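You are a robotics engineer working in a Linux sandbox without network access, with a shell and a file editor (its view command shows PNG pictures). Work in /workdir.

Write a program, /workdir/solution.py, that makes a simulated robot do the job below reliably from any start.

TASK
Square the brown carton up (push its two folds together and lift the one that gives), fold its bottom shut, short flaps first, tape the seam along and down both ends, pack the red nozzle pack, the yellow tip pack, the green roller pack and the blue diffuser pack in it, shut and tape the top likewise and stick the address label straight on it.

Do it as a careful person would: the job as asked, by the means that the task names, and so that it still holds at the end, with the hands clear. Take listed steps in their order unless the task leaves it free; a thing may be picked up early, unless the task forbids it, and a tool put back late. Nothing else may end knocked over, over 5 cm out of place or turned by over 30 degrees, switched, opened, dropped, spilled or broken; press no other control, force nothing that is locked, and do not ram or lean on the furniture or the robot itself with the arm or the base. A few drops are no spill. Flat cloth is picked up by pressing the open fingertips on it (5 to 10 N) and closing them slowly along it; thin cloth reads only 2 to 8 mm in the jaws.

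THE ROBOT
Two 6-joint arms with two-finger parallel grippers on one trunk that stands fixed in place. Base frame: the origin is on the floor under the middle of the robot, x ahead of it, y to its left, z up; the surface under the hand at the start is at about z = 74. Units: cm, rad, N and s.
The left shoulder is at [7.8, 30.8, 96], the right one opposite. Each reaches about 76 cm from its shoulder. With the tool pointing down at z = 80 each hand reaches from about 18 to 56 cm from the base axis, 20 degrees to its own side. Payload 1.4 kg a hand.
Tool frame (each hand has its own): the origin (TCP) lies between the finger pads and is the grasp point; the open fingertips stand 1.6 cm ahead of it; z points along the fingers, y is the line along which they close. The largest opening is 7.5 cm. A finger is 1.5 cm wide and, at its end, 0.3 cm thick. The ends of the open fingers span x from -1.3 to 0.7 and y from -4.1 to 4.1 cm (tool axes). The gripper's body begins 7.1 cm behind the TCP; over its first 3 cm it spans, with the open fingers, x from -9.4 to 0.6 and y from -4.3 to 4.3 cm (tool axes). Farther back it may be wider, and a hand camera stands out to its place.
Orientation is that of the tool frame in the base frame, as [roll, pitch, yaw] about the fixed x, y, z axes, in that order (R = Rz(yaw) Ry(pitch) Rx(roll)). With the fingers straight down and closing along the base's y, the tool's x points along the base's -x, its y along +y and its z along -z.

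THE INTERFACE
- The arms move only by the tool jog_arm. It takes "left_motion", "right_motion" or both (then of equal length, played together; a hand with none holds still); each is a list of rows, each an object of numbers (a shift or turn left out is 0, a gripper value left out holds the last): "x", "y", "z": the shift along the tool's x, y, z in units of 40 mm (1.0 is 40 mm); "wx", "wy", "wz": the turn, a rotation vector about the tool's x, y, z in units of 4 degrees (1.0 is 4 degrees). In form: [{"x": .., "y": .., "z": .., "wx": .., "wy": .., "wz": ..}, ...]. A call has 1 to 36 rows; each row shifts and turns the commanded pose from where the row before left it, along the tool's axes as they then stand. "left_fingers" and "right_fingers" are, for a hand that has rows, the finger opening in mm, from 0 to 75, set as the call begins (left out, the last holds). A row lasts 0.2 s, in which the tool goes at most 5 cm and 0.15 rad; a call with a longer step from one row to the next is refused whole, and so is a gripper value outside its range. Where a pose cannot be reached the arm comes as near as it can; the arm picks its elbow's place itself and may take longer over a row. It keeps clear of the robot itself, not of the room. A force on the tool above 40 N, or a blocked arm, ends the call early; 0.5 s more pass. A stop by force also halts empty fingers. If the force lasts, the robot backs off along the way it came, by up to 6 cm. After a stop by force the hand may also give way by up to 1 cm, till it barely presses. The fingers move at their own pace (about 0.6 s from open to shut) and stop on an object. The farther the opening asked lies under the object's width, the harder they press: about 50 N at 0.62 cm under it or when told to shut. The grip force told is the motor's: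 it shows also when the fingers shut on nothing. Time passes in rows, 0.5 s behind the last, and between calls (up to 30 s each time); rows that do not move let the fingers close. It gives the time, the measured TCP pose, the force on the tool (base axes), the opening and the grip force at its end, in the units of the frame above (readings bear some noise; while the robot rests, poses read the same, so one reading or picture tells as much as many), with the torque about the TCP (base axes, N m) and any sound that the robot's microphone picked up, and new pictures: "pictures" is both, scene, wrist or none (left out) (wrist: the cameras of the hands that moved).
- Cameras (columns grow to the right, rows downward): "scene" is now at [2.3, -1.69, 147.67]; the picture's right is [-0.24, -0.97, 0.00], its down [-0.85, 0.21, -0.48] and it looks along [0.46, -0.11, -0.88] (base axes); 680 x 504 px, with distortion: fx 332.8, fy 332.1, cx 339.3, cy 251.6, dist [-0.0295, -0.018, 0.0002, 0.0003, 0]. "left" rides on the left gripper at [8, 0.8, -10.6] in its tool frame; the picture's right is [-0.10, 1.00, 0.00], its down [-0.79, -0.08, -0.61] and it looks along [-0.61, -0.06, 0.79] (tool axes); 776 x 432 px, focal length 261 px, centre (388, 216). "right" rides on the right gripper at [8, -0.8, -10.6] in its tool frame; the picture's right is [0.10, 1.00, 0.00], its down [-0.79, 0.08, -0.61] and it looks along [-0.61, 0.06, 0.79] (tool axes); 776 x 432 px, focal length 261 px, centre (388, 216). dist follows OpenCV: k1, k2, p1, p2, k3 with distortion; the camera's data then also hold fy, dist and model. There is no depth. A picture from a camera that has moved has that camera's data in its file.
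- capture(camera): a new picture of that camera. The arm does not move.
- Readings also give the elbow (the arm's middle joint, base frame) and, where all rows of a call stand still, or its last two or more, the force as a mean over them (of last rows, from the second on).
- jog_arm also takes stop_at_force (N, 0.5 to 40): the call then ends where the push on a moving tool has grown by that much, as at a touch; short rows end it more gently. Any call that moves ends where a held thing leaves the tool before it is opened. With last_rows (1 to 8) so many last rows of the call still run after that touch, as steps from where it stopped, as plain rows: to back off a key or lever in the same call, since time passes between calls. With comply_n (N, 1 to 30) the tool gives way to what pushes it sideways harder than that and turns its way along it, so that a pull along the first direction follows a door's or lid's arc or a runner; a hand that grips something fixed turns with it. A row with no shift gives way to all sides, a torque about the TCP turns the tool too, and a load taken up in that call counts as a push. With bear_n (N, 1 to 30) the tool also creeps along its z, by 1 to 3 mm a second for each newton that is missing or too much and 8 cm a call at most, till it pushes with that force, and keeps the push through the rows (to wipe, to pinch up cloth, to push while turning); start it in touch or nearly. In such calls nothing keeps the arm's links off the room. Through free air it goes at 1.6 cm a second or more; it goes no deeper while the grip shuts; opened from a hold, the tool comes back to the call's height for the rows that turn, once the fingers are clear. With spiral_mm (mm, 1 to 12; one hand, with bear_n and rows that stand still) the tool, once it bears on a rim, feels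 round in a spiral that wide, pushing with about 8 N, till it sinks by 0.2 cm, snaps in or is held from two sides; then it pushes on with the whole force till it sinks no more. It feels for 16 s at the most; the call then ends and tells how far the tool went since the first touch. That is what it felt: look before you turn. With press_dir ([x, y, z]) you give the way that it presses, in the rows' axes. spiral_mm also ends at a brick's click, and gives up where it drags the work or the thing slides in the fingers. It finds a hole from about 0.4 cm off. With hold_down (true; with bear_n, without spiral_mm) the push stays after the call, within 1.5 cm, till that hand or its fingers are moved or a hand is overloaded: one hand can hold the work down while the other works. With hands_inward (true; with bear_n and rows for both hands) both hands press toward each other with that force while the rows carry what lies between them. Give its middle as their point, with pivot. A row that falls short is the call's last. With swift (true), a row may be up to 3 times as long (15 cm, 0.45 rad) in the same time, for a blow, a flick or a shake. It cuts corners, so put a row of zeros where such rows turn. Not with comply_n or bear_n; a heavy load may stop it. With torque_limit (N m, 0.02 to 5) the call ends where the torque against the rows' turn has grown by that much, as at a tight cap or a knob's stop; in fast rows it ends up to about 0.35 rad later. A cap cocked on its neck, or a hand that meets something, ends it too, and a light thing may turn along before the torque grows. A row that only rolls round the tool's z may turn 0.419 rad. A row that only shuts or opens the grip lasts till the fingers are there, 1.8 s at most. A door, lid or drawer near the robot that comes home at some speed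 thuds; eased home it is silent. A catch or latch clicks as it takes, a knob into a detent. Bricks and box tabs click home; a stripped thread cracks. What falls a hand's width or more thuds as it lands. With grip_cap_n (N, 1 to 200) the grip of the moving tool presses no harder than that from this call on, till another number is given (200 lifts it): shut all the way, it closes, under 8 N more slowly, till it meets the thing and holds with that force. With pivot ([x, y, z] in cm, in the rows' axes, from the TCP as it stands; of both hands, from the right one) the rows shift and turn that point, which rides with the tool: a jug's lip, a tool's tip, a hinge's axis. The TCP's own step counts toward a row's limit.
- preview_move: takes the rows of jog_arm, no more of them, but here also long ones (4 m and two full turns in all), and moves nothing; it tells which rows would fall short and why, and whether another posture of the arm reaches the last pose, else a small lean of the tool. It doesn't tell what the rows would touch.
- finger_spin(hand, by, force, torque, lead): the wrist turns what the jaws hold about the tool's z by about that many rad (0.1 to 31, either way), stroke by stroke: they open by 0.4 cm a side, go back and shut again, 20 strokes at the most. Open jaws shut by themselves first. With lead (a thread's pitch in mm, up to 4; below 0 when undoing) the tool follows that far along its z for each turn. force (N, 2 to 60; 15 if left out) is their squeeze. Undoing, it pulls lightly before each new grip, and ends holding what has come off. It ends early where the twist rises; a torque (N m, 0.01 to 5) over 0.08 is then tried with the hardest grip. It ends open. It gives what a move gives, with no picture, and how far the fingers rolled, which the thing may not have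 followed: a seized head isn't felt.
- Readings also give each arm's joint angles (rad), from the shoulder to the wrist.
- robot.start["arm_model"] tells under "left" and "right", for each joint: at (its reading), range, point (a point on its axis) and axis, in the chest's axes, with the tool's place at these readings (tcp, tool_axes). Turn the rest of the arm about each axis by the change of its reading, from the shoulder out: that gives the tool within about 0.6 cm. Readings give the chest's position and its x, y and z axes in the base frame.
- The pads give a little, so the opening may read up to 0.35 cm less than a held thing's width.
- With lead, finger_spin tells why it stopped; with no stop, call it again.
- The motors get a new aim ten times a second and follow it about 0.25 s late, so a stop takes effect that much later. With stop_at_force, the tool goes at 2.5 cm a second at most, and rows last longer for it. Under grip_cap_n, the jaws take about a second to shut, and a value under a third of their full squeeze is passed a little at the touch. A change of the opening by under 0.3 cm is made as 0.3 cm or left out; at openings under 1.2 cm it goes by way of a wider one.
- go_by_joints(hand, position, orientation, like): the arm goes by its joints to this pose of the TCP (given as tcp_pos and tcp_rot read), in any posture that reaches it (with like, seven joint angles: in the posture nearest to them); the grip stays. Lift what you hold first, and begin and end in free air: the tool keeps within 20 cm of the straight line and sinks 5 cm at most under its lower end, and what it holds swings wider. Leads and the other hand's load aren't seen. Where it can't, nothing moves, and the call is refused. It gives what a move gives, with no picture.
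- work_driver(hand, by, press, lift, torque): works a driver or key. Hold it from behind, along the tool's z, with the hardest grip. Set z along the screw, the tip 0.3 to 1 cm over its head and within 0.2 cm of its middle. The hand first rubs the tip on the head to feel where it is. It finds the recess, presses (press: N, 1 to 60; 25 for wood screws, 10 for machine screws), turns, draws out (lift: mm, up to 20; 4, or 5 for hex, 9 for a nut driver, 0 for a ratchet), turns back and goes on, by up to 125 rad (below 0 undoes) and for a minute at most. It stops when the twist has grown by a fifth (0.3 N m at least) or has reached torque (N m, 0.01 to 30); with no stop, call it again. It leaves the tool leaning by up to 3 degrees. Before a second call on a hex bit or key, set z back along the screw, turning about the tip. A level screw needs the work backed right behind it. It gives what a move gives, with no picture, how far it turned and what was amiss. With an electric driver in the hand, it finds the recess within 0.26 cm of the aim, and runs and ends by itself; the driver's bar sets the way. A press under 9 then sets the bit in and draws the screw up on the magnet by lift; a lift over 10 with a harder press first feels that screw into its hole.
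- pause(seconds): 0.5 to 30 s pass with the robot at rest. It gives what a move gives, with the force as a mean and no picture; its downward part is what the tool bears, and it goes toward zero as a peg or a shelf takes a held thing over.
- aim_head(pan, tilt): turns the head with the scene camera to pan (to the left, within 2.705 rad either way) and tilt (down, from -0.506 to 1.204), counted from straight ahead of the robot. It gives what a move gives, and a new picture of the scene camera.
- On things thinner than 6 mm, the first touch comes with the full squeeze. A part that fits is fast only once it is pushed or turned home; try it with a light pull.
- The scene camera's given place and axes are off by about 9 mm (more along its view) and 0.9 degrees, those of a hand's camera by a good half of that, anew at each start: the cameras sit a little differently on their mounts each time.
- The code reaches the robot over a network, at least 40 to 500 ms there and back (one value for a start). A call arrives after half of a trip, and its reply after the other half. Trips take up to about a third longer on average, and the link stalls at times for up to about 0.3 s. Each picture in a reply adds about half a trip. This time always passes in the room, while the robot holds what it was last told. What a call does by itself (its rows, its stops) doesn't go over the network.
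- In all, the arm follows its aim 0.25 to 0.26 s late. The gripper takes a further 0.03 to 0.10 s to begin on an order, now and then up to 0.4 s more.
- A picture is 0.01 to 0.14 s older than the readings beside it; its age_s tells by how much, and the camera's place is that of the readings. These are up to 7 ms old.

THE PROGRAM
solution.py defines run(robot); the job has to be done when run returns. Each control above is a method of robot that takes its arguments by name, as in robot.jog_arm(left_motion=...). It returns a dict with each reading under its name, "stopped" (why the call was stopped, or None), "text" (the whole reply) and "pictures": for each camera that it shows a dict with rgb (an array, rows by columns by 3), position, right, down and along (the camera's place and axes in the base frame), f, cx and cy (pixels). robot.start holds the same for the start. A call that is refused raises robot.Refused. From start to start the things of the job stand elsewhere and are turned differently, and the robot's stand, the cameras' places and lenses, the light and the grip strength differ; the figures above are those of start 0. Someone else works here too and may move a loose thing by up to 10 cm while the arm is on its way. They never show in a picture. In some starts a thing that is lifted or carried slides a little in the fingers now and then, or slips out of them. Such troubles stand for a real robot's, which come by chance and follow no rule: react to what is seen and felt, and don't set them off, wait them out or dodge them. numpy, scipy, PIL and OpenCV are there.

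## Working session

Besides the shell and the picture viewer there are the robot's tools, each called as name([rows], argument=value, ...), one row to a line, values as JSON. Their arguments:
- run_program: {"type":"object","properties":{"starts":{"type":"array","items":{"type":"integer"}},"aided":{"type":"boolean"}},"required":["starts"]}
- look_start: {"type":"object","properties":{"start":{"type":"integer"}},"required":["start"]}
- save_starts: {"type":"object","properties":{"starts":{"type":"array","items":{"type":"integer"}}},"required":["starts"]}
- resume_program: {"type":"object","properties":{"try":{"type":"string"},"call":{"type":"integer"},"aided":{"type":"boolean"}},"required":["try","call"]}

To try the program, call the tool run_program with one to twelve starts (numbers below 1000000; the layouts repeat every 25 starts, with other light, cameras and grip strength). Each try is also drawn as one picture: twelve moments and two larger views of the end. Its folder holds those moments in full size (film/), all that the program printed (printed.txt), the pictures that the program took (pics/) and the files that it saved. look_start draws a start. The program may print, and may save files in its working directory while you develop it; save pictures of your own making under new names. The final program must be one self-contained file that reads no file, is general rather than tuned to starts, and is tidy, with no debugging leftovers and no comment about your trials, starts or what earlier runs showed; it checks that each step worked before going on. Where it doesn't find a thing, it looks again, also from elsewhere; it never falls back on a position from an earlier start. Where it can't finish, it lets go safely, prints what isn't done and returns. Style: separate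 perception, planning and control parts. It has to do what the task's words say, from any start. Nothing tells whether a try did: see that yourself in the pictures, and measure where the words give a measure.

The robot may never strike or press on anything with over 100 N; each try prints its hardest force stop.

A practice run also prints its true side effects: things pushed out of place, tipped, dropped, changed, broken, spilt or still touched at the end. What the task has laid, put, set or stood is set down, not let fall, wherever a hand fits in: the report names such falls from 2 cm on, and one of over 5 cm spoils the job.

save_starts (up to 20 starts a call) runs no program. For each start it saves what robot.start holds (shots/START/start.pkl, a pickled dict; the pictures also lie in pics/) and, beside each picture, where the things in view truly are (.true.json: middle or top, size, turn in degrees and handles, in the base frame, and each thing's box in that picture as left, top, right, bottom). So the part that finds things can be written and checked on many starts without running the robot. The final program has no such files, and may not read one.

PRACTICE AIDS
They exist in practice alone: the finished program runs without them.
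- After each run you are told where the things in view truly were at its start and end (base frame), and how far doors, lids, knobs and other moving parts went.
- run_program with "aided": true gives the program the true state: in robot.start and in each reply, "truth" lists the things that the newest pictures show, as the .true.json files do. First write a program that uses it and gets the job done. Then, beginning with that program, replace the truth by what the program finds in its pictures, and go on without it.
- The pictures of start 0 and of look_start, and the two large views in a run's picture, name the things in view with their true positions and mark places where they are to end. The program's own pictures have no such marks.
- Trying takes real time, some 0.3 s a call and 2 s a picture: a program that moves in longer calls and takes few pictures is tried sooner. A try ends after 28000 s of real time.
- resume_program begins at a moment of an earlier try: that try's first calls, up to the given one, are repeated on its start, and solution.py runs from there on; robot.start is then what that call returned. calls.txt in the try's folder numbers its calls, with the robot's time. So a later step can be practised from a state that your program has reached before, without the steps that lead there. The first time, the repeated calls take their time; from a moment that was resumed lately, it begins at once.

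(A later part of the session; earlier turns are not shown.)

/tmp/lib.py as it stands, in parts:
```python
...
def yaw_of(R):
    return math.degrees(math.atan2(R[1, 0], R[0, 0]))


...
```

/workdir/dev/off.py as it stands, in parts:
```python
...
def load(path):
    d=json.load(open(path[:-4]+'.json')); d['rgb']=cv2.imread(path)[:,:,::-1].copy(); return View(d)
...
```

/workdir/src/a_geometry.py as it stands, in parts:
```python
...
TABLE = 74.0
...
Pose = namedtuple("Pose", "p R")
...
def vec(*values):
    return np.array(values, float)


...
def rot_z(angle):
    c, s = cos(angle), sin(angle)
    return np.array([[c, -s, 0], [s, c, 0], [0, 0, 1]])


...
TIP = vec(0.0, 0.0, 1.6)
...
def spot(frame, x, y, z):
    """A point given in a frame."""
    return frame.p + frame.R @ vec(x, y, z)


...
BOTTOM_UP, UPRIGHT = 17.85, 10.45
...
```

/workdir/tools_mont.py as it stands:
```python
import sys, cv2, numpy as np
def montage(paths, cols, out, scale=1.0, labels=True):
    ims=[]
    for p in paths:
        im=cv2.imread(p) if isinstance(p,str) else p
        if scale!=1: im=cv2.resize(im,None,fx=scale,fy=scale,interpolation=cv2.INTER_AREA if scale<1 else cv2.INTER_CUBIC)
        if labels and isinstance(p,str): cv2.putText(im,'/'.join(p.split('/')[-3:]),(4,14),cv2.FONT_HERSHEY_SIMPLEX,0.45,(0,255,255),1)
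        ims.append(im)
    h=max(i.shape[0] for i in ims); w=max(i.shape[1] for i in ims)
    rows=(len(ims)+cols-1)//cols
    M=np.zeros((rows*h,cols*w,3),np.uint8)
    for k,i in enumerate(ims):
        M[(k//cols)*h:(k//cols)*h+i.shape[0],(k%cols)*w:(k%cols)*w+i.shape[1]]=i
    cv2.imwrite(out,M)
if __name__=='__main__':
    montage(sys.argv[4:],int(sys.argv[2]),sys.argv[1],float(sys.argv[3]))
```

```bash
cd /workdir && sed -n 395,520p src/c_poses.py; sed -n 395,440p src/b_perception.py; cat dev/wrap.py | head -120
```

```text
# --- The tape gun ---

GUN_GRASP = Pose(vec(-5.8, -1.75, -0.8), pointing(-12, 180))
GUN_MIDDLE, GUN_WEIGHT = vec(2.2, -1.0, 0.0), 5.0
GUN_BALLS = np.array([(3.75 + 3 * cos(a), 0.85 + 3 * sin(a), 0, 3.0) for a in range(0, 360, 60)] + [(11.5, -2.8, 0, 2.8)]
                     + [(14.15, -5.05, z, 1.3) for z in (-1.7, 1.7)] + [(x, -1.75, 0, 1.6) for x in (-14, -11, -8)], float)
GUN_IN_HAND = np.column_stack([(GUN_BALLS[:, :3] - GUN_GRASP.p) @ GUN_GRASP.R, GUN_BALLS[:, 3]])
WALL = HALF_LENGTH + ROLLER_RADIUS

# How far down the ends the roller goes, by the box's height; the second strip stops short of the first.
TAPE_DOWN = {BOTTOM_UP: 5.2, UPRIGHT: 4.5}

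# Where the roller waits behind the box to be looked at: along the seam, above the box's top, and the gun's lean.
LINING_UP = (-17.5, -2.0, -3)


def gun_grasp_pose(gun, height=0.0):
    return Pose(spot(gun, *(GUN_GRASP.p + UP * (GUN_HEIGHT + height))), gun.R @ GUN_GRASP.R)


def carrying(pose):
    """The command under which the right hand stands at a pose with the gun's weight in it."""
    return bearing("right", pose, (spot(pose, *(GUN_MIDDLE - GUN_GRASP.p) @ GUN_GRASP.R), UP * GUN_WEIGHT))


def gun_fitness(gun, blocks):
    """Above zero where the gun lies so that it can be taken up for taping."""
    return fitness("right", [gun_grasp_pose(gun, height) for height in (0.0, 8.0)], hand_balls("right", 6.0), blocks)


# How the end of the handle is held to tow the gun over the table; as the jaws shut, they turn the gun by skew.
Tow = namedtuple("Tow", "pitch lean skew")
TOW_POINT = vec(-12.8, -1.75, 0.0)


def towing_pose(gun, tow, height=0.0):
    return placing(spot(gun, *TOW_POINT) + UP * (1.8 + height), gun.R @ pointing(tow.pitch, 0, tow.lean))


def turned_about(frame, point, angle):
    """A frame turned about one of its points."""
    return Pose(spot(Pose(spot(frame, *point), frame.R @ rot_z(angle)), *-point), frame.R @ rot_z(angle))


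def gun_sweep(start, goal):
    """The gun's frames on a way along which its roll runs straight."""
    ends = [Pose(spot(frame, *GUN_ROLL), frame.R) for frame in (start, goal)]
    return [Pose(spot(frame, *-GUN_ROLL), frame.R) for frame in sweep(*ends)]


def plan_tow(gun, places, suits, cost, blocks, table):
    """The frames and the hold by which the gun is towed to the cheapest of the places that suits; None if none does."""
    def reached(frame, tow):
        return fitness("right", [towing_pose(frame, tow, height) for height in (0.0, HOVER)], hand_balls("right", 5.5), blocks)

    tows = [Tow(*values) for values in itertools.product((10, 20, 30, 40, 48), (0, -6, -12), (0, -10, -20, -28))]
    starts = {tow: turned_about(gun, TOW_POINT, tow.skew) for tow in tows}
    margins = {tow: reached(starts[tow], tow) for tow in tows}
    room = min(2.0, *(gap_between(part, blocks) for part in gun_blocks(gun)))

    def tow_to(place):
        return best_of([tow for tow in tows if margins[tow] > 0], lambda tow: min(margins[tow], reached(place, tow)),
                       lambda tow: 0.004 * abs(tow.lean) + 0.003 * abs(tow.skew) + 0.0005 * abs(tow.pitch - 25))

    def rate(place):
        margin = suits(place)
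        tow = tow_to(place) if margin > 0 else None
        if tow is None:
            return -1.0
        parts = [part for frame in gun_sweep(starts[tow], place)[1:] for part in gun_blocks(frame)]
        return min(margin, margins[tow] + 0.05, reached(place, tow) + 0.05, edge_distance(table, corners(parts[-2])) / 20,
                   0.1 + (min(gap_between(part, blocks) for part in parts) - room) / 10)

    place = best_of(places, rate, cost)
    return place and (gun_sweep(starts[tow_to(place)], place), tow_to(place))


def plan_tow_ready(gun, blocks, table):
    """A short tow to where the gun can be taken up."""
    places = [shifted(turned_about(gun, GUN_ROLL, turn), vec(x, y, 0)) for x in range(-24, 13, 3) for y in range(-18, 19, 3)
              for turn in range(-21, 90, 7)]
    return plan_tow(gun, places, lambda place: gun_fitness(place, blocks) - 0.07,
                    lambda place: 0.004 * norm(spot(place, *GUN_ROLL) - spot(gun, *GUN_ROLL)) + 0.0012 * angle_between(place.R, gun.R), blocks, table)


def plan_tow_home(gun, home, blocks, table):
    """A tow back to where the gun was found, as closely as the arm can."""
    places = [shifted(turned_about(home, vec(0, 0, 0), turn), vec(x, y, 0)) for x in (0, -1, -2) for y in (0, 1, 2) for turn in range(0, -21, -4)]
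    return plan_tow(gun, places, lambda place: 0.1, lambda place: 0.02 * norm(place.p - home.p) + 0.003 * angle_between(place.R, home.R), blocks, table)


def taping_pose(box, at, lean, roller=GUN_ROLLER, force=None):
    """The right hand when the roller is at a point of the box's frame and the gun's handle leans ahead of it by an angle."""
    way = box.R @ LEFT
    down = -UP * cos(lean) - way * sin(lean)
    R = np.column_stack([down, np.cross(np.cross(UP, way), down), np.cross(UP, way)])
    point = spot(box, *at)
    pose = Pose(point + R @ (GUN_GRASP.p - roller), R @ GUN_GRASP.R)
    if force is None:
        return pose
    return bearing("right", pose, (point + R @ (GUN_MIDDLE - roller), UP * GUN_WEIGHT), (point, box.R @ vec(0, *force)))


def taping_course(box, top):
    """Some poses of the right hand along the tape's course: before the left hand lets go of the flaps, and after it."""
    first = (LINING_UP, (-WALL - 3.5, -5.5, -10), (-WALL - 1.5, 1.2, -10), (-4.0, 1.2, 0))
    second = ((8.0, 1.2, 52), (WALL, 0.0, 52), (WALL, -6.5, 52), (WALL, -6.5, 22), (WALL + 4.0, -5.5, 22))
    return [[taping_pose(box, (0, along, top + height), lean, force=(0, 0)) for along, height, lean in part] for part in (first, second)]


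def plan_hold_down(box, top, blocks):
    """A pose of the shut left hand on the taped box that keeps farthest from the gun at the second end."""
    gun_hand = np.vstack([hand_balls("right", 2.6), GUN_IN_HAND])
    gun_arm = np.vstack([arm_balls("right", pose, gun_hand) for pose in taping_course(box, top)[1]])

    def rate(pose):
        margin = fitness("left", [pose, shifted(pose, UP * 3)], hand_balls("left", 0.0), blocks)
        apart = ball_clearance(arm_balls("left", pose, hand_balls("left", 0.0)), gun_arm) if margin > 0.03 else 0.0
        return min(margin, 0.03 + min(apart, 4.0) / 40)

    poses = [placing(spot(box, across, along, top), pointing(pitch, azimuth, roll)) for across in (0.5, 2.0, 3.8) for along in (-6, -4.5, -3)
             for pitch in (30, 40, 50) for azimuth in range(-115, -30, 15) for roll in (0, -15)]
    return best_of(poses, rate, lambda pose: 0.006 * (spot(pose, *TIP) - box.p) @ box.R @ AHEAD + 0.03 * (1 + pose.R[2, 2]))


def plan_taping_place(station, top, blocks, table):


def find_roller_end(view, box, place):
    """The roller on the box's top, near a place in the box's frame, by its black end; the values tell how far it is off."""
    disc = cylinder(np.zeros(3), 0.7, 0.0)[:18:2] @ rot_y(90).T
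    offsets = np.array([(x, y, 0.0) for x in np.arange(-2.5, 2.55, 0.1) for y in np.arange(-1.6, 1.7, 0.2)])
    on, *beyond = (view.sample(view.tones[2], box.p + (place + offsets[:, None] + disc - AHEAD * out) @ box.R.T).mean(axis=1)
                   for out in (2.7, 3.8, 4.4, 5.0))
    contrast = np.min(beyond, axis=0) - on - 0.05 * np.linalg.norm(offsets, axis=1)
    return Fit(offsets[contrast.argmax()], 0.0, contrast.max())


def top_face(view, solid):
    """What the top of a box shows: its "open" inside, a "taped" seam or "plain" card."""
    _, strength, light = view.tones
    lines = np.array([[solid.centre + solid.R @ (solid.half * (x, y, 1)) for y in np.linspace(-0.7, 0.7, 15)] for x in np.linspace(-0.7, 0.7, 15)])
    if np.median(view.sample(light, lines)) < -0.25:
        return "open"
    strips = np.median(view.sample(strength, lines), axis=1)
    return "taped" if np.sort(strips[3:-3])[-3] > 1.3 * np.median(strips) else "plain"


def taped_share(view, box, top):
    """How much of the seam shows tape on both of its sides, and how far (cm) the tape runs down the end that faces the robot."""
    _, strength, _ = view.tones

    def stronger(points, beside):
        return view.sample(strength, np.array(points)) > 1.3 * np.median(view.sample(strength, np.array(beside)))

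    along = np.arange(-10.5, 10.6, 0.5)
    seam = stronger([[spot(box, x, y, top) for y in along] for x in (-0.8, 0.8)], [[spot(box, x, y, top) for y in along] for x in (-6, 6)])
    down = np.arange(0.5, 7.1, 0.5)
    end = stronger([[spot(box, 0, HALF_LENGTH, top - z) for z in down]], [[spot(box, x, HALF_LENGTH, top - z) for z in down] for x in (-5.5, 5.5)])
    return seam.all(axis=0).mean(), 0.5 * end.sum()


def find_stuck_label(view, box):
    """The label on the box's top; the values are its place and yaw."""
    def shape(values):
        return [label_shape(values)[0] + UP * (UPRIGHT - FEEDER_HEIGHT)]

    white = cv2.morphologyEx(view.coloured("white"), cv2.MORPH_CLOSE, np.ones((5, 5)))
    guesses = [(*spot(box, x, y, 0)[:2], yaw_of(box.R) - 90 + turn) for x in (-2, 0, 2) for y in (-3, 0, 3) for turn in (-20, 0, 20)]
    return fit_outline(view, (2 * white - 1).astype(np.float32), shape, guesses, (0.7, 0.7, 4.0), 2.0)




# ---------------------------------------------------------------- development wrapper
import re, pickle, sys, base64, traceback, time as _time
np.set_printoptions(precision=1, suppress=True, linewidth=200)
STOP_AFTER = None
RESUME = None
FORMS = {id(FLAT): ("FLAT",), id(LYING): ("LYING",)}
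_KEEP = []
def _described(f):
    def g(*a):
        form = f(*a); _KEEP.append(form); FORMS[id(form)] = (f.__name__, a); return form
    return g
tube_form, standing_form, shut_form = _described(tube_form), _described(standing_form), _described(shut_form)
_trace = open("trace.txt", "w")
def note(*a):
    print(*a, file=_trace, flush=True)
def _chain():
    f, names = sys._getframe(2), []
    while f:
        n = f.f_code.co_name
        if n not in ("send", "<genexpr>", "<lambda>", "attempt", "run", "<module>", "call", "_attempt", "_w", "<listcomp>", "<dictcomp>") and "solution" in f.f_code.co_filename: names.append(n)
        f = f.f_back
    return "<".join(names[:4])
def _short(name):
    name = name.replace("brown carton", "C").replace("address ", "").replace("red tape ", "")
    if "flap" in name: w = name.split(); return w[1][0] + w[2][0].upper()
    if "left wall" in name: return "th"
    if "pack" in name: return name.split()[0]
    return name
class Proxy:
    def __init__(s, robot):
        s.robot, s.start, s.Refused, s.n, s.T, s.log, s.pics, s.shown, s.cpu = robot, robot.start, robot.Refused, 0, {}, [], 0, {}, _time.process_time()
        s.arms = None; s.t = 0
    def __getattr__(s, name):
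        def call(**k):
            cpu = _time.process_time() - s.cpu
            try: x = getattr(s.robot, name)(**k)
            except s.Refused as e:
                note("REFUSED", _chain(), e); raise
            s.cpu = _time.process_time()
            s.n += 1; s.t = x.get("time_s", s.t)
            line = "#%d %.0f %s%s" % (s.n, s.t, _chain(), " cpu%.0f" % cpu if cpu > 3 else "")
            if x.get("pictures"): s.pics += len(x["pictures"]); line += " PIC"
            for h in SIDES:
                if h + "_motion" in k:
                    line += " %s%s F%s g%.1f" % (h[0].upper(), np.array(x[h + "_tcp_pos"]), np.round(x[h + "_contact_force"]).astype(int), x[h + "_finger_gap"])
            if x.get("stopped"): line += " STOPPED " + str(x["stopped"])
            if "out of reach" in x.get("text", ""): line += " SHORT"
            if x.get("heard"): line += " HEARD " + str(x["heard"])
            for t in x.get("truth") or []:
                key = _short(t["name"]); s.T[key] = t
                if "wall" in key or "inside" in key: continue
                v = np.array([t["now"] / 3.0]) if "now" in t else np.r_[np.array(t.get("centre", t.get("top"))) * 3, t.get("yaw", 0) / 2, t.get("tilt", 0) / 2]
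                if key not in s.shown or np.abs(v - s.shown[key]).max() > 1:
                    s.shown[key] = v
                    line += " | %s=%s" % (key, "%.0f" % t["now"] if "now" in t else "%s,%.0f,t%.0f" % (np.array(t.get("centre", t.get("top"))), t.get("yaw", 0), t.get("tilt", 0)))
            note(re.sub(r"\[ +", "[", re.sub(r" +", " ", line)))
            s.log.append((s.n, name, _chain(), {k: v for k, v in x.items() if k != "pictures"}, s.arms and {h: tuple(a) for h, a in s.arms.aim.items()}))
            return x
        return call
def true_box(proxy):
    t = proxy.T["C"]; return np.array(t["centre"]), t["yaw"], t["tilt"]
def _frame(f): return "(%.1f,%.1f,%.0f)" % (f.p[0], f.p[1], yaw_of(f.R))
_expect = expect
def expect(c, t):
    if not c: note("TROUBLE", t, "@", sys._getframe(1).f_code.co_name, "<", sys._getframe(2).f_code.co_name)
    return _expect(c, t)
def _logged(name):
    f = globals()[name]
    def _w(*a, **k):
        r = f(*a, **k)
        note("   ", name, k.get("name", a[1] if len(a) > 1 and isinstance(a[1], str) else ""), "%s misfit %.2f seen %.2f" % (_frame(r.values) + str(r.values.size) if isinstance(r.values, Pack) else r.values, r.misfit, r.seen) if isinstance(r, Fit) else r)
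        return r
    globals()[name] = _w
for _n in ("find_carton", "find_flat_carton", "find_pack", "find_gun", "find_label", "find_pack_below", "find_roller", "taped_share", "find_stuck_label", "top_face", "find_roller_end", "shows_inside"):
    _logged(_n)
def _plain(x):
    if isinstance(x, Form): return ("@form", FORMS[id(x)])
    if isinstance(x, tuple) and hasattr(x, "_fields"): return ("@nt", type(x).__name__, [_plain(v) for v in x])
    if isinstance(x, np.ndarray): return ("@np", x.tolist(), x.shape)
    if isinstance(x, (list, tuple)): return ("@" + type(x).__name__, [_plain(v) for v in x])
    if isinstance(x, dict): return ("@dict", {k: _plain(v) for k, v in x.items()})
    if isinstance(x, np.generic): return x.item()
    return x
def _full(x):
    if not isinstance(x, tuple): return x
    if x[0] == "@form": return globals()[x[1][0]](*x[1][1]) if len(x[1]) > 1 else globals()[x[1][0]]
    if x[0] == "@nt": return globals()[x[1]](*[_full(v) for v in x[2]])
    if x[0] == "@np": return np.array(x[1], float).reshape(x[2])
    if x[0] == "@dict": return {k: _full(v) for k, v in x[1].items()}
    return {"@list": list, "@tuple": tuple}[x[0]](_full(v) for v in x[1])
def _state(job):
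    skip = ("arms", "eyes", "bench", "robot", "reply")
    return _plain({k: {a: b for a, b in vars(o).items() if a not in skip and not callable(b)} for k, o in (("job", job), ("arms", job.arms), ("eyes", job.eyes), ("bench", job.bench))})
def run(robot):
    proxy = Proxy(robot); job = Job(proxy); proxy.arms = job.arms
    steps, first, states = job.steps(), 0, {}
    if RESUME:
        first, proxy.n, state, reply = pickle.loads(base64.b64decode(RESUME))
        for k, o in (("job", job), ("arms", job.arms), ("eyes", job.eyes), ("bench", job.bench)): vars(o).update(_full(state)[k])
        job.arms.reply = reply
    result = "DONE"
    def keep(key, number):
        states[key] = (number, proxy.n, _state(job), {k: v for k, v in job.arms.reply.items() if k not in ("pictures", "truth")})
        pickle.dump(states, open("states.pkl", "wb"))
    attempt = job.attempt
    def _attempt(step, *a, **k):
        keep("c%d" % proxy.n, -1); note("--- attempt", step.__name__, "at call", proxy.n); return attempt(step, *a, **k)
    job.attempt = _attempt; steps = job.steps(); job.keep = lambda: (keep("c%d" % proxy.n, -1), note("--- kept at call", proxy.n))
    if "experiment" in globals(): steps, first = [("experiment", lambda: experiment(job, proxy))], 0
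    try:
        for number, (name, step) in list(enumerate(steps))[first:]:
            note("=== STEP", number, name, "at call", proxy.n)
            keep(number, number)
            if STOP_AFTER is not None and number > STOP_AFTER: result = "HALTED before " + name; break
            try: step()
            except Trouble as trouble:
                result = "FAILED %s: %s" % (name, trouble)
                with contextlib.suppress(Trouble): job.free_hands()
```

```bash
cd /workdir && grep -n "STEP\|TROUBLE\|Trouble\|snap\|taped_share" runs/107_start0/trace.txt | cut -c1-200 | head -50
```

```text
1:=== STEP 0 finding the things at call 0
20:=== STEP 1 squaring the carton up at call 10
76:=== STEP 2 standing it bottom up at call 57
96:=== STEP 3 folding its bottom shut at call 71
160:=== STEP 4 taping its bottom at call 122
258:#206 503 move<go<tape_second_end<tape R[27.5 -2.7 105.4] F[-8 0 -5] g2.2 HEARD snap | gun=[31.6 -4.8 100.5],-15,t91
271:    taped_share  (np.float64(1.0), np.float64(2.5))
272:TROUBLE the tape does not cover the seam and the ends @ tape < attempt
378:#302 701 move<go<tape_second_end<tape R[29.4 6.6 105.6] F[-1 1 -7] g2.2 HEARD snap | gun=[33. 3.1 101.2],-35,t89
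392:    taped_share  (np.float64(1.0), np.float64(2.5))
393:TROUBLE the tape does not cover the seam and the ends @ tape < attempt
496:#398 893 move<go<tape_second_end<tape R[31.3 2.7 105.2] F[0 1 -3] g2.2 HEARD snap | C=[43.8 -14.6 86.6],-34,t90 | gun=[33.7 0.1 99. ],-18,t94
508:    taped_share  (np.float64(1.0), np.float64(2.5))
509:TROUBLE the tape does not cover the seam and the ends @ tape < attempt
612:#492 1084 move<go<tape_second_end<tape R[33.8 5.2 109.1] F[-1 3 -5] g2.2 HEARD snap | C=[44.1 -15.2 86.6],-32,t90 | gun=[36.9 2.1 103.8],-37,t88
626:    taped_share  (np.float64(1.0), np.float64(2.5))
627:TROUBLE the tape does not cover the seam and the ends @ tape < attempt
```

```bash
cd /workdir && sed -n 160,272p runs/107_start0/trace.txt | sed 's/<tape$//; s/move<go<//' | cut -c1-175
```

```text
=== STEP 4 taping its bottom at call 122
--- attempt tape at call 122
#123 346 move<travel<reach_for_gun<tow_gun cpu4 L[20. 49.8 97.8] F[0 1 1] g0.0 R[53.3 -73.1 82. ] F[-1 2 0] g0.0
#124 347 move<settle<reach_for_gun<tow_gun R[53.5 -73.2 82.1] F[-2 2 0] g6.0
#125 347 picture<scene<reach_for_gun<tow_gun PIC
#126 349 move<tow_gun<take_gun<tape R[53.5 -73.4 77.1] F[2 -3 0] g6.0
#127 351 move<grip<tow_gun<take_gun R[53.5 -73.2 77. ] F[0 -1 1] g2.2 | gun=[66.3 -67.1 77.4],15,t9
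#128 356 move<tow_gun<take_gun<tape R[41.6 -65.2 76.8] F[4 -5 -2] g2.2 | gun=[52.2 -55.2 77.5],34,t11
#129 357 move<settle<tow_gun<take_gun R[41.2 -64.6 76.7] F[-1 2 -1] g2.2 | gun=[51.8 -54.8 77.5],34,t10
#130 358 move<tow_gun<take_gun<tape R[41.2 -64.6 76.6] F[0 1 1] g2.2
#131 360 move<grip<tow_gun<take_gun R[41.3 -64.6 76.8] F[-1 -1 0] g5.0 | gun=[52.4 -55.2 76.9],34,t0
#132 361 move<tow_gun<take_gun<tape R[41.1 -64.4 81.1] F[2 -2 -2] g5.0
#133 365 move<travel<park<tow_gun R[20.1 -49.9 98. ] F[0 -1 1] g0.0
#134 365 picture<scene<find<see_gun PIC
    find_gun  [ 52.3 -55.1  34.3] misfit 0.02 seen 0.96
#135 369 move<travel<reach_for_gun<take_gun R[48.5 -59.9 83.2] F[-3 2 0] g0.0
#136 370 move<settle<reach_for_gun<take_gun R[48.4 -59.7 82.9] F[0 0 0] g5.9
#137 370 picture<scene<reach_for_gun<take_gun PIC
#138 373 move<take_gun<tape R[48.6 -59.9 76.5] F[-1 2 1] g5.9
#139 375 move<grip<take_gun<tape R[48.6 -59.9 76.2] F[-2 1 0] g2.2
#140 377 move<take_gun<tape R[48.8 -59.9 84.2] F[7 -7 -4] g2.2 | gun=[52.5 -54.9 84.6],34,t0
#141 377 picture<scene<find<see_carton PIC
    find_carton  [46.4 -7.5 61.9 89.6 89.7 55.6 58.9] misfit 0.02 seen 0.95
#142 386 move<travel<tape R[64.8 -23.1 114.2] F[-10 1 -8] g2.2 | gun=[67.2 -24.2 108.2],34,t101
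#143 388 move<travel<tape R[65.9 -16.9 110.4] F[7 -1 -2] g2.2 | gun=[67. -18.4 104. ],133,t92
#144 389 tape R[65.9 -16.9 110.2] F[-3 -1 -5] g2.2 | gun=[66.9 -18.4 103.9],136,t92
#145 389 picture<scene<tape PIC
    find_roller  [-0.7  0.3  0.9  1.8] misfit 0.09 seen 0.76
#146 395 move<travel<approach<hold_flaps L[42.9 -5.8 101.8] F[4 -4 3] g0.0
#147 396 move<settle<approach<hold_flaps L[42.9 -5.6 101.6] F[1 -1 1] g7.5
#148 396 picture<scene<find<see_carton PIC
    find_carton  [46.5 -7.4 61.1 90.4 90.4 53.  60.9] misfit 0.04 seen 0.72
#149 400 move<hold_flaps<tape L[42.6 -5.5 97.2] F[2 -3 0] g7.5
#150 402 move<hold_flaps<tape L[42.4 -5.3 95.5] F[-1 1 5] g7.5 | fB=64 | bB=66
#151 405 move<hold_flaps<tape L[42.2 -5.4 93.5] F[1 -1 12] g7.4 | fB=88 | bB=90
#152 406 move<hold_flaps<tape L[42.2 -5.3 93.4] F[-3 1 18] g7.4
#153 408 move<grip<hold_flaps<tape L[42.5 -4.8 93.3] F[0 2 15] g4.1 | C=[42. -14.5 86.6],-29,t90
#154 408 picture<scene<see_shut_box<tape PIC
    find_carton  [46.4 -7.4 59.7] misfit 0.01 seen 0.63
#155 411 tape_first_end<tape R[65.8 -17.8 105.8] F[3 0 -4] g2.2 | gun=[66.2 -18.8 99.4],147,t91
#156 412 tape_first_end<tape R[65.8 -17.8 106.1] F[0 0 -5] g2.2
#157 415 tape_first_end<tape R[63.6 -16.8 106.2] F[9 -4 -2] g2.2 HEARD rip | gun=[64.1 -18.3 99.9],144,t92
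#158 416 tape_first_end<tape R[63.2 -16.5 106.4] F[9 -4 -2] g2.2
#159 418 tape_first_end<tape R[63.2 -16.4 107.3] F[3 -4 -6] g2.2 HEARD rip | gun=[63.8 -18. 100.9],142,t91
#160 419 tape_first_end<tape R[63. -16.3 109.1] F[2 -3 -5] g2.2 | gun=[63.7 -17.9 102.7],141,t92
#161 420 tape_first_end<tape R[63. -16.4 110.5] F[3 -3 -6] g2.2 HEARD rip | gun=[63.7 -17.9 104.2],141,t92
#162 423 tape_first_end<tape R[63.9 -16.6 110.9] F[-3 0 -5] g2.2 | gun=[64.4 -17.7 104.6],139,t92
#163 425 tape_seam<tape R[63.9 -16.6 114.2] F[-9 0 -8] g2.2 | gun=[64.3 -17.7 107.9],138,t92
#164 427 tape_seam<tape R[61.3 -15.4 113.2] F[6 0 -2] g2.2 | gun=[61.7 -16.7 106.8],143,t92
#165 428 tape_seam<tape R[61.3 -15.3 113.9] F[-9 0 -8] g2.2 | gun=[61.8 -16.6 107.6],140,t92
#166 431 tape_seam<tape R[61.4 -15.4 112. ] F[3 -1 3] g2.2 HEARD rip | gun=[61.7 -16.5 105.8],141,t92
#167 432 roll<tape_seam R[60.3 -14.8 112.3] F[3 0 3] g2.2 | gun=[60.8 -16.1 106.1],139,t92
#168 434 roll<tape_seam R[58.1 -13.5 112.5] F[-1 0 2] g2.2 HEARD rip | gun=[58.9 -14.9 106.4],136,t92
#169 434 picture<scene<roll<tape_seam PIC
    find_roller_end  [0.2 1.2 0. ] misfit 0.00 seen 1.06
#170 436 roll<tape_seam R[56. -12.5 112.9] F[-5 -1 -1] g2.2 HEARD rip | gun=[57. -14.1 106.8],127,t92
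#171 438 roll<tape_seam R[53. -10.7 113.3] F[0 -1 1] g2.2 HEARD rip | gun=[54.3 -12.4 107.2],73,t92
#172 438 picture<scene<roll<tape_seam PIC
    find_roller_end  [0.  0.2 0. ] misfit 0.00 seen 1.13
#173 442 move<lift_left_hand<tape_seam<tape L[42.4 -3. 97.4] F[-1 0 -2] g4.0
#174 447 move<travel<tape_seam<tape L[41.9 37.9 98. ] F[0 0 0] g4.0 | gun=[54.3 -12.4 107.2],76,t92
#175 450 roll<tape_seam R[48.8 -8.5 113.7] F[4 1 3] g2.2 HEARD rip | gun=[50.8 -10.6 107.7],-18,t91
#176 450 picture<scene<roll<tape_seam PIC
    find_roller_end  [-0.1  0.4  0. ] misfit 0.00 seen 1.03
#177 452 roll<tape_seam R[45. -6. 113.7] F[2 -1 4] g2.2 HEARD rip | gun=[47.6 -8.5 108. ],-27,t91
#178 455 roll<tape_seam R[40.6 -3.4 113.3] F[1 -1 2] g2.2 HEARD rip | gun=[43.8 -6.2 108. ],-28,t90
#179 455 picture<scene<roll<tape_seam PIC
    find_roller_end  [-0.1  0.2  0. ] misfit 0.00 seen 1.24
#180 458 roll<tape_seam R[35.8 -0.4 112.1] F[0 0 2] g2.2 HEARD rip | gun=[39.7 -3.7 107.5],-30,t90
#181 460 roll<tape_seam R[31.4 2.1 110.6] F[1 1 3] g2.2 HEARD rip | gun=[35.9 -1.4 106.7],-30,t89
#182 462 roll<tape_seam R[28.5 3.9 108.8] F[1 -1 1] g2.2 HEARD rip | gun=[33.3 0.3 105.7],-29,t89
#183 462 picture<scene<roll<tape_seam PIC
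    find_roller_end  [ 0.4 -1.   0. ] misfit 0.00 seen 1.21
#184 467 move<travel<tape_seam<tape L[51.9 -5.2 96. ] F[8 -3 1] g0.0
#185 469 move<tape_seam<tape L[52.2 -5.3 93.2] F[-4 2 5] g0.0
#186 471 move<tape_seam<tape L[52.1 -5.3 93.1] F[2 -2 13] g0.0
#187 472 move<tape_seam<tape L[52. -5.3 92.9] F[-4 1 13] g0.0
#188 473 tape_seam<tape R[26.7 4.7 108.7] F[0 -1 0] g2.2 HEARD rip | gun=[31.5 1.1 105.6],-29,t89
#189 475 tape_seam<tape R[25.8 5.3 108.6] F[1 -1 2] g2.2 HEARD rip | gun=[30.6 1.6 105.5],-29,t89
#190 477 tape_second_end<tape R[25.3 5.8 109.8] F[0 0 -5] g2.2 | gun=[30.1 2.4 106.4],-28,t89
#191 479 tape_second_end<tape R[22.2 7.2 109.7] F[0 -1 -5] g2.2 | gun=[27. 3.8 106.4],-28,t89
#192 481 tape_second_end<tape R[22.1 7.3 106.5] F[1 4 -4] g2.2 | gun=[27. 3.9 103.2],-28,t89
#193 482 tape_second_end<tape R[22.3 7.1 106. ] F[-1 1 -3] g2.2 | gun=[27. 3.7 102.8],-28,t89
#194 484 tape_second_end<tape R[23.8 5.9 106. ] F[-5 7 -4] g2.2 HEARD rip | C=[42.7 -15.4 86.6],-25,t90 | gun=[28.3 2.6 102.9],-29,t88
#195 484 picture<scene<see_shut_box<tape_second_end PIC
    find_carton  [45.8 -7.9 64.1] misfit 0.01 seen 0.56
#196 487 tape_second_end<tape R[21. 5. 106.2] F[0 2 -2] g2.2 | gun=[26.1 1.9 102.9],-24,t89
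#197 489 tape_second_end<tape R[22.7 3.5 105.8] F[-4 2 -3] g2.2 | C=[43.3 -16.3 86.6],-22,t90 | gun=[27.4 0.3 102.8],-26,t88
#198 489 picture<scene<see_shut_box<tape_second_end PIC
    find_carton  [45.8 -8.9 67.6] misfit 0.01 seen 0.52
#199 492 tape_second_end<tape R[20.5 2.9 106.2] F[0 1 -3] g2.2 | gun=[25.7 0. 102.8],-20,t89
#200 494 tape_second_end<tape R[22.1 1.1 106.1] F[-5 4 -4] g2.2 | C=[43.8 -17.1 86.6],-19,t90 | gun=[27. -1.8 103.1],-23,t88
#201 494 picture<scene<see_shut_box<tape_second_end PIC
    find_carton  [45.9 -9.6 71. ] misfit 0.01 seen 0.52
#202 496 tape_second_end<tape R[22.7 -0.4 105. ] F[-4 5 -3] g2.2 | C=[45.1 -18.4 86.6],-14,t90 | gun=[27.7 -2.9 101.7],-18,t89
#203 497 tape_second_end<tape R[22.7 -0.7 103.6] F[-6 1 -1] g2.2 | gun=[27.7 -3.2 100.4],-17,t89
#204 499 tape_second_end<tape R[22.6 -0.7 102. ] F[-4 2 -2] g2.2 | gun=[27.7 -3.2 98.8],-17,t89
#205 501 tape_second_end<tape R[25.4 -1.7 103.8] F[-3 -2 -6] g2.2 | gun=[29.9 -4.1 99.6],-17,t90
#206 503 tape_second_end<tape R[27.5 -2.7 105.4] F[-8 0 -5] g2.2 HEARD snap | gun=[31.6 -4.8 100.5],-15,t91
#207 505 tape_second_end<tape R[23.8 -1.6 105.5] F[1 1 -3] g2.2 | gun=[28.1 -4. 100.5],-16,t90
#208 509 move<lift_left_hand<tape L[52. -3.5 96.8] F[-1 1 0] g0.0
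#209 513 move<travel<park<tape L[19.9 49.8 97.9] F[3 2 1] g0.0
#210 521 move<travel<put_gun<tape R[52.7 -30.2 105.1] F[0 -1 -4] g2.2 | gun=[49.1 -26.3 102.7],114,t51
#211 526 move<travel<put_gun<tape R[49. -59.6 84.7] F[-6 7 -4] g2.2 | gun=[52.6 -54.8 85.3],34,t1
#212 527 move<put_gun<tape R[49.1 -59.9 79.4] F[2 -2 -3] g2.2 | gun=[52.7 -55. 79.9],34,t1
#213 531 move<put_gun<tape R[49. -60.1 76.3] F[-1 0 0] g2.2 | gun=[52.7 -55. 77. ],34,t1
#214 533 move<grip<let_go<put_gun R[49.1 -60.1 76.3] F[0 0 0] g6.0
#215 535 move<put_gun<tape R[48.4 -59.6 82.3] F[0 -1 -1] g6.0
#216 538 move<travel<park<tape R[20.1 -49.9 97.9] F[2 -1 1] g0.0
#217 538 picture<scene<see_shut_box<tape PIC
    find_carton  [ 47.4 -10.9  75.9] misfit 0.03 seen 0.72
    taped_share  (np.float64(1.0), np.float64(2.5))
TROUBLE the tape does not cover the seam and the ends @ tape < attempt
```

```bash
cd /workdir && sed -n 120,200p dev/wrap.py; sed -n 1,40p dev/t_hold.py; sed -n 520,540p src/c_poses.py; grep -n "def best_of" -A22 src/c_planning.py; grep -n "def bearing" -A22 src/*.py
```

```text
                with contextlib.suppress(Trouble): job.free_hands()
                break
            if name.startswith('finding'):
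                b = job.bench
                note("    table", corners(b.table)[:, 0].min(), corners(b.table)[:, 1].max(), "leaflet", [l.centre for l in b.leaflet], "mount", job.eyes.mount * vec(10, 10, 10, 1000, 1000, 1000))
    except Exception:
        note(traceback.format_exc()); result = "CRASH " + traceback.format_exc().splitlines()[-1]
    note(result); _trace.close()
    pickle.dump(proxy.log, open("log.pkl", "wb"))
    troubles = [l.strip()[8:] for l in open("trace.txt") if l.startswith("TROUBLE")]
    print(result, "| %.0f s, %d calls, %d pics |" % (proxy.t, proxy.n, proxy.pics), troubles)
from lib import *
gun_hand = np.vstack([hand_balls("right", 2.6), GUN_IN_HAND])
for top in (BOTTOM_UP,UPRIGHT):
  for b in ((46.6,-8.2,52),(46.6,-8.2,57),(44.5,-8.3,62),(44,-8,57),(48,-7,57),(41,-8,57)):
    box=on_table(*b); p=plan_hold_down(box,top,[])
    cl=[ball_clearance(arm_balls("left",p,hand_balls("left",0.0)),arm_balls("right",q,gun_hand)) for q in taping_course(box,top)[1]]
    print(top,b,(box.R.T@(spot(p,*TIP)-box.p)).round(1),(p.R[:,2]).round(2),np.round(cl,1),'%.2f'%reach_margin('left',p))
P={'left':Pose(vec(51.7,-3.4,95.9),None)}
def plan_taping_place(station, top, blocks, table):
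    """Where and how the box stands while its long flaps are folded and it is taped."""
    gun_hand = np.vstack([hand_balls("right", 2.6), GUN_IN_HAND])

    def rate(box):
        course = sum(taping_course(box, top), [])
        margin = min(reach_margin("right", *course), reach_margin("left", straddle_pose(box, top + 9.0), straddle_pose(box, top, 20)),
                     0.1 + edge_distance(table, corners(box_block(box, 0))) / 30)
        for pose in course if margin > 0 else ():
            margin = min(margin, (clearance(arm_balls("right", pose, gun_hand), blocks) - 1.0) / 15)
        if margin <= 0:
            return margin
        swept = min(gap_between(box_block(frame, 1), blocks) for frame in sweep(station, box))
        return min(margin, swept / 15, 0.04 + folding_fitness(box, top, blocks))

    places = [on_table(x, y, yaw) for x in np.arange(35, 53, 1.5) for y in np.arange(-18, 8, 1.5) for yaw in (55, 58, 61)]
    return best_of(places, rate, lambda box: 0.003 * norm(box.p - station.p + 3 * LEFT) + 0.003 * abs(yaw_of(box.R) - 61))


# --- The label ---

61:def best_of(options, rate, cost=lambda option: 0.0):
62-    """Of the options that rate above zero, the best once its cost is taken off; None if there is none."""
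63-    best, highest = None, -np.inf
64-    for price, option in sorted(((cost(option), option) for option in options), key=lambda pair: pair[0]):
65-        if 0.15 - price <= highest:
66-            break
67-        rating = min(rate(option), 0.15)
68-        if rating > 0 and rating - price > highest:
69-            best, highest = option, rating - price
70-    return best
71-
72-
73-def joint_line(a, b):
74-    count = int(np.abs((b - a) * (12, 12, 8, 8, 8, 8)).max()) + 1
75-    return [a + (b - a) * (k + 1) / count for k in range(count)]
76-
77-
78-def plan_travel(side, start, goal, hand, blocks, other_arm, keep):
79-    """Tool poses from start to goal that keep clear of the blocks and the other arm, or None."""
80-    blocks = [*blocks, TABLE_BLOCK, *ROBOT_BLOCKS]
81-
82-    def room(pose):
83-        balls = arm_balls(side, pose, hand)
src/a_geometry.py:182:def bearing(side, pose, *loads):
src/a_geometry.py-183-    """The command under which the soft arm stands at a pose while the hand exerts forces; a load is (point, force in N).
src/a_geometry.py-184-    The forces are lessened where the hand would lag so far that the arm counts as blocked."""
src/a_geometry.py-185-    q = solve_joints(side, pose)[0]
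src/a_geometry.py-186-    places, axes, tool = arm_chain(side, q)
src/a_geometry.py-187-    torques = sum(np.einsum("ij,ij->i", np.cross((point - places) / 100.0, force), axes) for point, force in loads)
src/a_geometry.py-188-    lag = norm(arm_chain(side, q + torques / JOINT_STIFFNESS)[2].p - tool.p)
src/a_geometry.py-189-    moved = arm_chain(side, q + torques / JOINT_STIFFNESS * MOST_LAG / max(lag, MOST_LAG))[2]
src/a_geometry.py-190-    return Pose(pose.p + moved.p - tool.p, moved.R @ tool.R.T @ pose.R)
src/a_geometry.py-191-
src/a_geometry.py-192-
src/a_geometry.py-193-def azimuth_of(way):
src/a_geometry.py-194-    return math.degrees(math.atan2(way[1], way[0]))
src/a_geometry.py-195-
src/a_geometry.py-196-
src/a_geometry.py-197-def yaw_of(R):
src/a_geometry.py-198-    return azimuth_of(R[:, 0])
src/a_geometry.py-199-
src/a_geometry.py-200-
src/a_geometry.py-201-def azimuth_from(side, point):
src/a_geometry.py-202-    """The direction in which an arm stretches towards a point."""
src/a_geometry.py-203-    return azimuth_of(point - SHOULDER[side])
src/a_geometry.py-204-
```

```bash
cd /workdir && cat dev/lib.py | head -30; cat > dev/t_end.py <<'EOF'
from lib import *
import pickle,sys,glob
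for run in sys.argv[1:]:
    log=pickle.load(open('../runs/%s/log.pkl'%run,'rb'))
    T={}; out=None
    for n,name,chain,x,aim in log:
        for t in x.get('truth') or []: T[t['name']]=t
        if 'brown carton' not in T or 'red tape gun' not in T: continue
        c=T['brown carton']; up=c['centre'][2]>83
        top=BOTTOM_UP if up else UPRIGHT
        yaw=c['yaw']+90; 
        R=rot_z(yaw); 
        a=vec(*c['centre'][:2],TABLE)
        # wall side
        cen=a+R@vec(7.7,0,0) if up else a-R@vec(7.7,0,0)
        box=Pose(cen,R)
        if 'tape_second_end' in chain and name=='jog_arm':
            if out is None:
                out=box; lp=Pose(np.array(x['left_tcp_pos']),from_rpy(x['left_tcp_rot']) if 'from_rpy' in globals() else rpy_matrix(x['left_tcp_rot']))
                print(run,n,'top',top,'box',cen[:2].round(1),round(yaw),'hold',(R.T@(spot(lp,*TIP)-cen)).round(1),'F',np.round(x['left_contact_force']))
            d=out.R.T@(box.p-out.p)
            print('    #%d d(%.1f %.1f) yaw %.1f tilt %.1f'%(n,d[0],d[1],yaw-yaw_of(out.R),c['tilt']),'F',(R.T@np.array(x['right_contact_force'])).round(0),x.get('heard') or '')
        elif 'tape_second_end' not in chain: out=None
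EOF
grep -n "def .*rpy\|def rotation\|def from_" src/*.py
```

```text
import sys,json,pickle,glob,os,time
sys.path.insert(0,'/workdir')
from tools_mont import montage
for f in ('a_geometry','b_perception','c_planning','c_poses'): exec(open(f'/workdir/src/{f}.py').read())
np.set_printoptions(precision=2,suppress=True,linewidth=170)
def pic(path):
    d=json.load(open(path[:-4]+'.json')); d['rgb']=cv2.imread(path)[:,:,::-1].copy(); return d
def truth(s):
    d={}
    for c in ['scene','right','left']:
        for t in json.load(open(f'/workdir/shots/{s}/pics/000_{c}.true.json'))['things']: d[t['name']]=t
    return d
def overlay(v,parts,k=3,pad=25,im=None):
    im=cv2.resize(v.rgb[:,:,::-1].copy(),None,fx=k,fy=k,interpolation=cv2.INTER_CUBIC)
    for p in parts:
        h=cv2.convexHull(((v.project(p)+.5)*k-.5).astype(np.float32)); cv2.polylines(im,[np.round(h*8).astype(np.int32)],True,(255,255,0),1,cv2.LINE_AA,3)
    P=v.project(np.vstack(parts)); a=np.maximum(P.min(0)-pad,0).astype(int)*k; b=(P.max(0)+pad).astype(int)*k
    return im[a[1]:b[1],a[0]:b[0]]
src/b_perception.py:56:    def from_above(self, image, z):
src/c_poses.py:257:def from_hinge(box, top, flap, tip):
```

```bash
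cd /workdir && grep -n "def pose" -A6 src/d_control.py; sed -n 1,164p src/d_control.py
```

```text
28:    def pose(self, side):
29-        turn = Rotation.from_euler("xyz", self.reply[side + "_tcp_rot"]).as_matrix()
30-        return Pose(np.array(self.reply[side + "_tcp_pos"], float), turn)
31-
32-    def point(self, side, offset=TIP):
33-        return spot(self.pose(side), *offset)
34-


# =====================================================================================================================
# Control: moving the soft arms and the head, and the steps of the job.
# =====================================================================================================================

class Trouble(Exception):
    """A step did not work."""


def expect(condition, trouble):
    """Passes on what holds, and raises Trouble for what does not."""
    if not condition:
        raise Trouble(trouble)
    return condition


class Arms:
    """Keeps the commanded pose of both hands and turns tool poses into the robot's rows."""

    def __init__(self, robot):
        self.robot = robot
        self.reply = robot.start
        self.aim = {side: self.pose(side) for side in SIDES}
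        self.load = {side: np.zeros((0, 4)) for side in SIDES}
        self.heard = ""

    def pose(self, side):
        turn = Rotation.from_euler("xyz", self.reply[side + "_tcp_rot"]).as_matrix()
        return Pose(np.array(self.reply[side + "_tcp_pos"], float), turn)

    def point(self, side, offset=TIP):
        return spot(self.pose(side), *offset)

    def opening(self, side):
        return float(self.reply[side + "_finger_gap"])

    def hand(self, side):
        return np.vstack([hand_balls(side, round(self.opening(side), 1)), self.load[side]])

    def lagging(self, side, goal):
        """The command for a goal close by, given how far the hand lags behind its command here."""
        now, aim = self.pose(side), self.aim[side]
        return Pose(goal.p + aim.p - now.p, aim.R @ now.R.T @ goal.R)

    def send(self, paths, fingers, options):
        """One call of the robot. Returns whether the hands were sent all the way."""
        call = dict(options)
        ways = {side: [self.aim[side]] + path for side, path in paths.items()}
        for side, way in ways.items():
            steps = [np.r_[a.R.T @ (b.p - a.p), np.degrees(turn_of(a.R.T @ b.R))] / 4.0 for a, b in zip(way, way[1:])]
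            call[side + "_motion"] = [dict(zip(("x", "y", "z", "wx", "wy", "wz"), map(float, step))) for step in steps]
        call.update({side + "_fingers": float(np.clip(10 * value, 0, 75)) for side, value in fingers.items()})
        try:
            self.reply = self.robot.jog_arm(**call)
        except self.robot.Refused as refusal:
            raise Trouble(f"a move was refused: {refusal}") from refusal
        self.heard += str(self.reply.get("heard") or "")
        stopped, short = self.reply["stopped"], "out of reach" in self.reply["text"]
        for side, way in ways.items():
            self.aim[side] = self.anchor(side) if stopped or short else way[-1]
        expect(not stopped, f"a move was stopped: {stopped}")
        return not short

    def anchor(self, side):
        """Where a call has ended early, the robot's own aim is not known; a move by joints to where the hand stands sets it anew."""
        pose = within_reach(side, self.pose(side))
        with contextlib.suppress(self.robot.Refused):
            self.reply = self.robot.go_by_joints(hand=side, position=pose.p.tolist(), orientation=Rotation.from_matrix(pose.R).as_euler("xyz").tolist(),
                                                 like=np.insert(solve_joints(side, pose)[0], 2, 0.0).tolist())
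        return pose

    def move(self, goals, step=1.0, turn=3.5, fingers=None, wait=0, **options):
        """Moves hands in step along straight lines through their goals, at most step cm and turn degrees a row."""
        goals = {side: goal if isinstance(goal, list) else [goal] for side, goal in goals.items()}
        at = {side: self.aim[side] for side in goals}
        paths = {side: [] for side in goals}
        for k in range(max(map(len, goals.values()))):
            to = {side: within_reach(side, goal[min(k, len(goal) - 1)]) for side, goal in goals.items()}
            count = 1 + int(max(max(norm(to[s].p - at[s].p) / step, angle_between(at[s].R, to[s].R) / turn) for s in to))
            for side in to:
                paths[side] += [between(at[side], to[side], (i + 1) / count) for i in range(count)]
            at = to
        paths = {side: path + path[-1:] * wait for side, path in paths.items()}
        return all(self.send({side: path[first:first + 36] for side, path in paths.items()}, fingers or {}, options)
                   for first in range(0, max(map(len, paths.values())), 36))

    def grip(self, side, opening, force=200.0):
        self.move({side: self.aim[side]}, fingers={side: opening}, wait=3, grip_cap_n=force)

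    def let_go(self, side, opening):
        self.load[side] = np.zeros((0, 4))
        self.grip(side, opening)

    def settle(self, goals, fingers=None, tolerance=0.3):
        """Takes out what the hands lag behind their goals, and sets the fingers meanwhile."""
        for _ in range(3):
            again = {}
            for side, goal in goals.items():
                now, aim, goal = self.pose(side), self.aim[side], within_reach(side, goal)
                if norm(goal.p - now.p) > tolerance or side in (fingers or {}):
                    again[side] = Pose(aim.p + np.clip(goal.p - now.p, -1.5, 1.5), between(now, goal, 0.7).R @ now.R.T @ aim.R)
            if again:
                self.move(again, fingers=fingers, wait=1 if fingers else 0)
            fingers = None

    def travel(self, goals, blocks, keep=2.5, shut=True):
        """Brings hands to their goals by ways that keep clear of the blocks and of each other; empty hands shut."""
        goals = {side: goal for side, goal in goals.items() if not alike(goal, self.aim[side], 0.05, 0.2)}
        hands = {side: self.hand(side) for side in SIDES}
        ways = {}
        for order in itertools.permutations(goals):
            at, ways = dict(self.aim), {}
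            for side in order:
                beside = arm_balls(other(side), at[other(side)], hands[other(side)])
                ways[side], at[side] = plan_travel(side, at[side], goals[side], hands[side], blocks, beside, keep), goals[side]
            if all(ways.values()):
                break
        expect(all(ways.values()), "there is no free way for a hand")
        both = len(ways) == 2 and in_step(ways, hands)
        for part in [both] if both else [{side: way} for side, way in ways.items()]:
            fingers = {side: 0.0 for side in part if shut and not len(self.load[side]) and self.opening(side) > 0.2
                       and clearance(arm_balls(side, self.pose(side), hands[side]), blocks) > 0.5}
            expect(self.move(part, step=4.8, turn=8.2, fingers=fingers), "a hand fell short on its way")

    def pause(self, seconds):
        self.reply = self.robot.pause(seconds=seconds)


class Eyes:
    """Takes pictures and finds the things in them."""

    HEAD_POSES = ((0.0, 1.0), (-0.45, 0.95), (0.35, 1.0))

    def __init__(self, robot, arms):
        self.robot, self.arms = robot, arms
        self.mount, self.head = np.zeros(6), None

    def picture(self, head):
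        if head == self.head:
            return self.robot.capture(camera="scene")["pictures"]["scene"]
        self.head = head
        return self.robot.aim_head(pan=head[0], tilt=head[1])["pictures"]["scene"]

    def calibrate(self):
        heads = ((-0.75, 1.1), (0.0, 1.2), (0.75, 1.1), (0.0, 0.65), self.HEAD_POSES[0])
        self.mount = calibrate_head([self.picture(head) for head in heads][::-1])

    def scene(self, head=HEAD_POSES[0]):
        hiding = [arm_balls(side, self.arms.pose(side), hand_balls(side, round(self.arms.opening(side), 1))) for side in SIDES]
        return View(self.picture(head), self.mount, np.vstack(hiding))

    def hand(self, side):
        return View(self.robot.capture(camera=side)["pictures"][side])

    def find(self, finders):
        """The fits of those things that are found, each by its finder; for what is missed the head looks again, turned."""
        found = {}
        for head in self.HEAD_POSES:
            if len(found) < len(finders):
                view = self.scene(head)
                fits = {name: finder(view) for name, finder in finders.items() if name not in found}
                found.update({name: fit.values for name, fit in fits.items() if trusted(fit)})
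        return found
```

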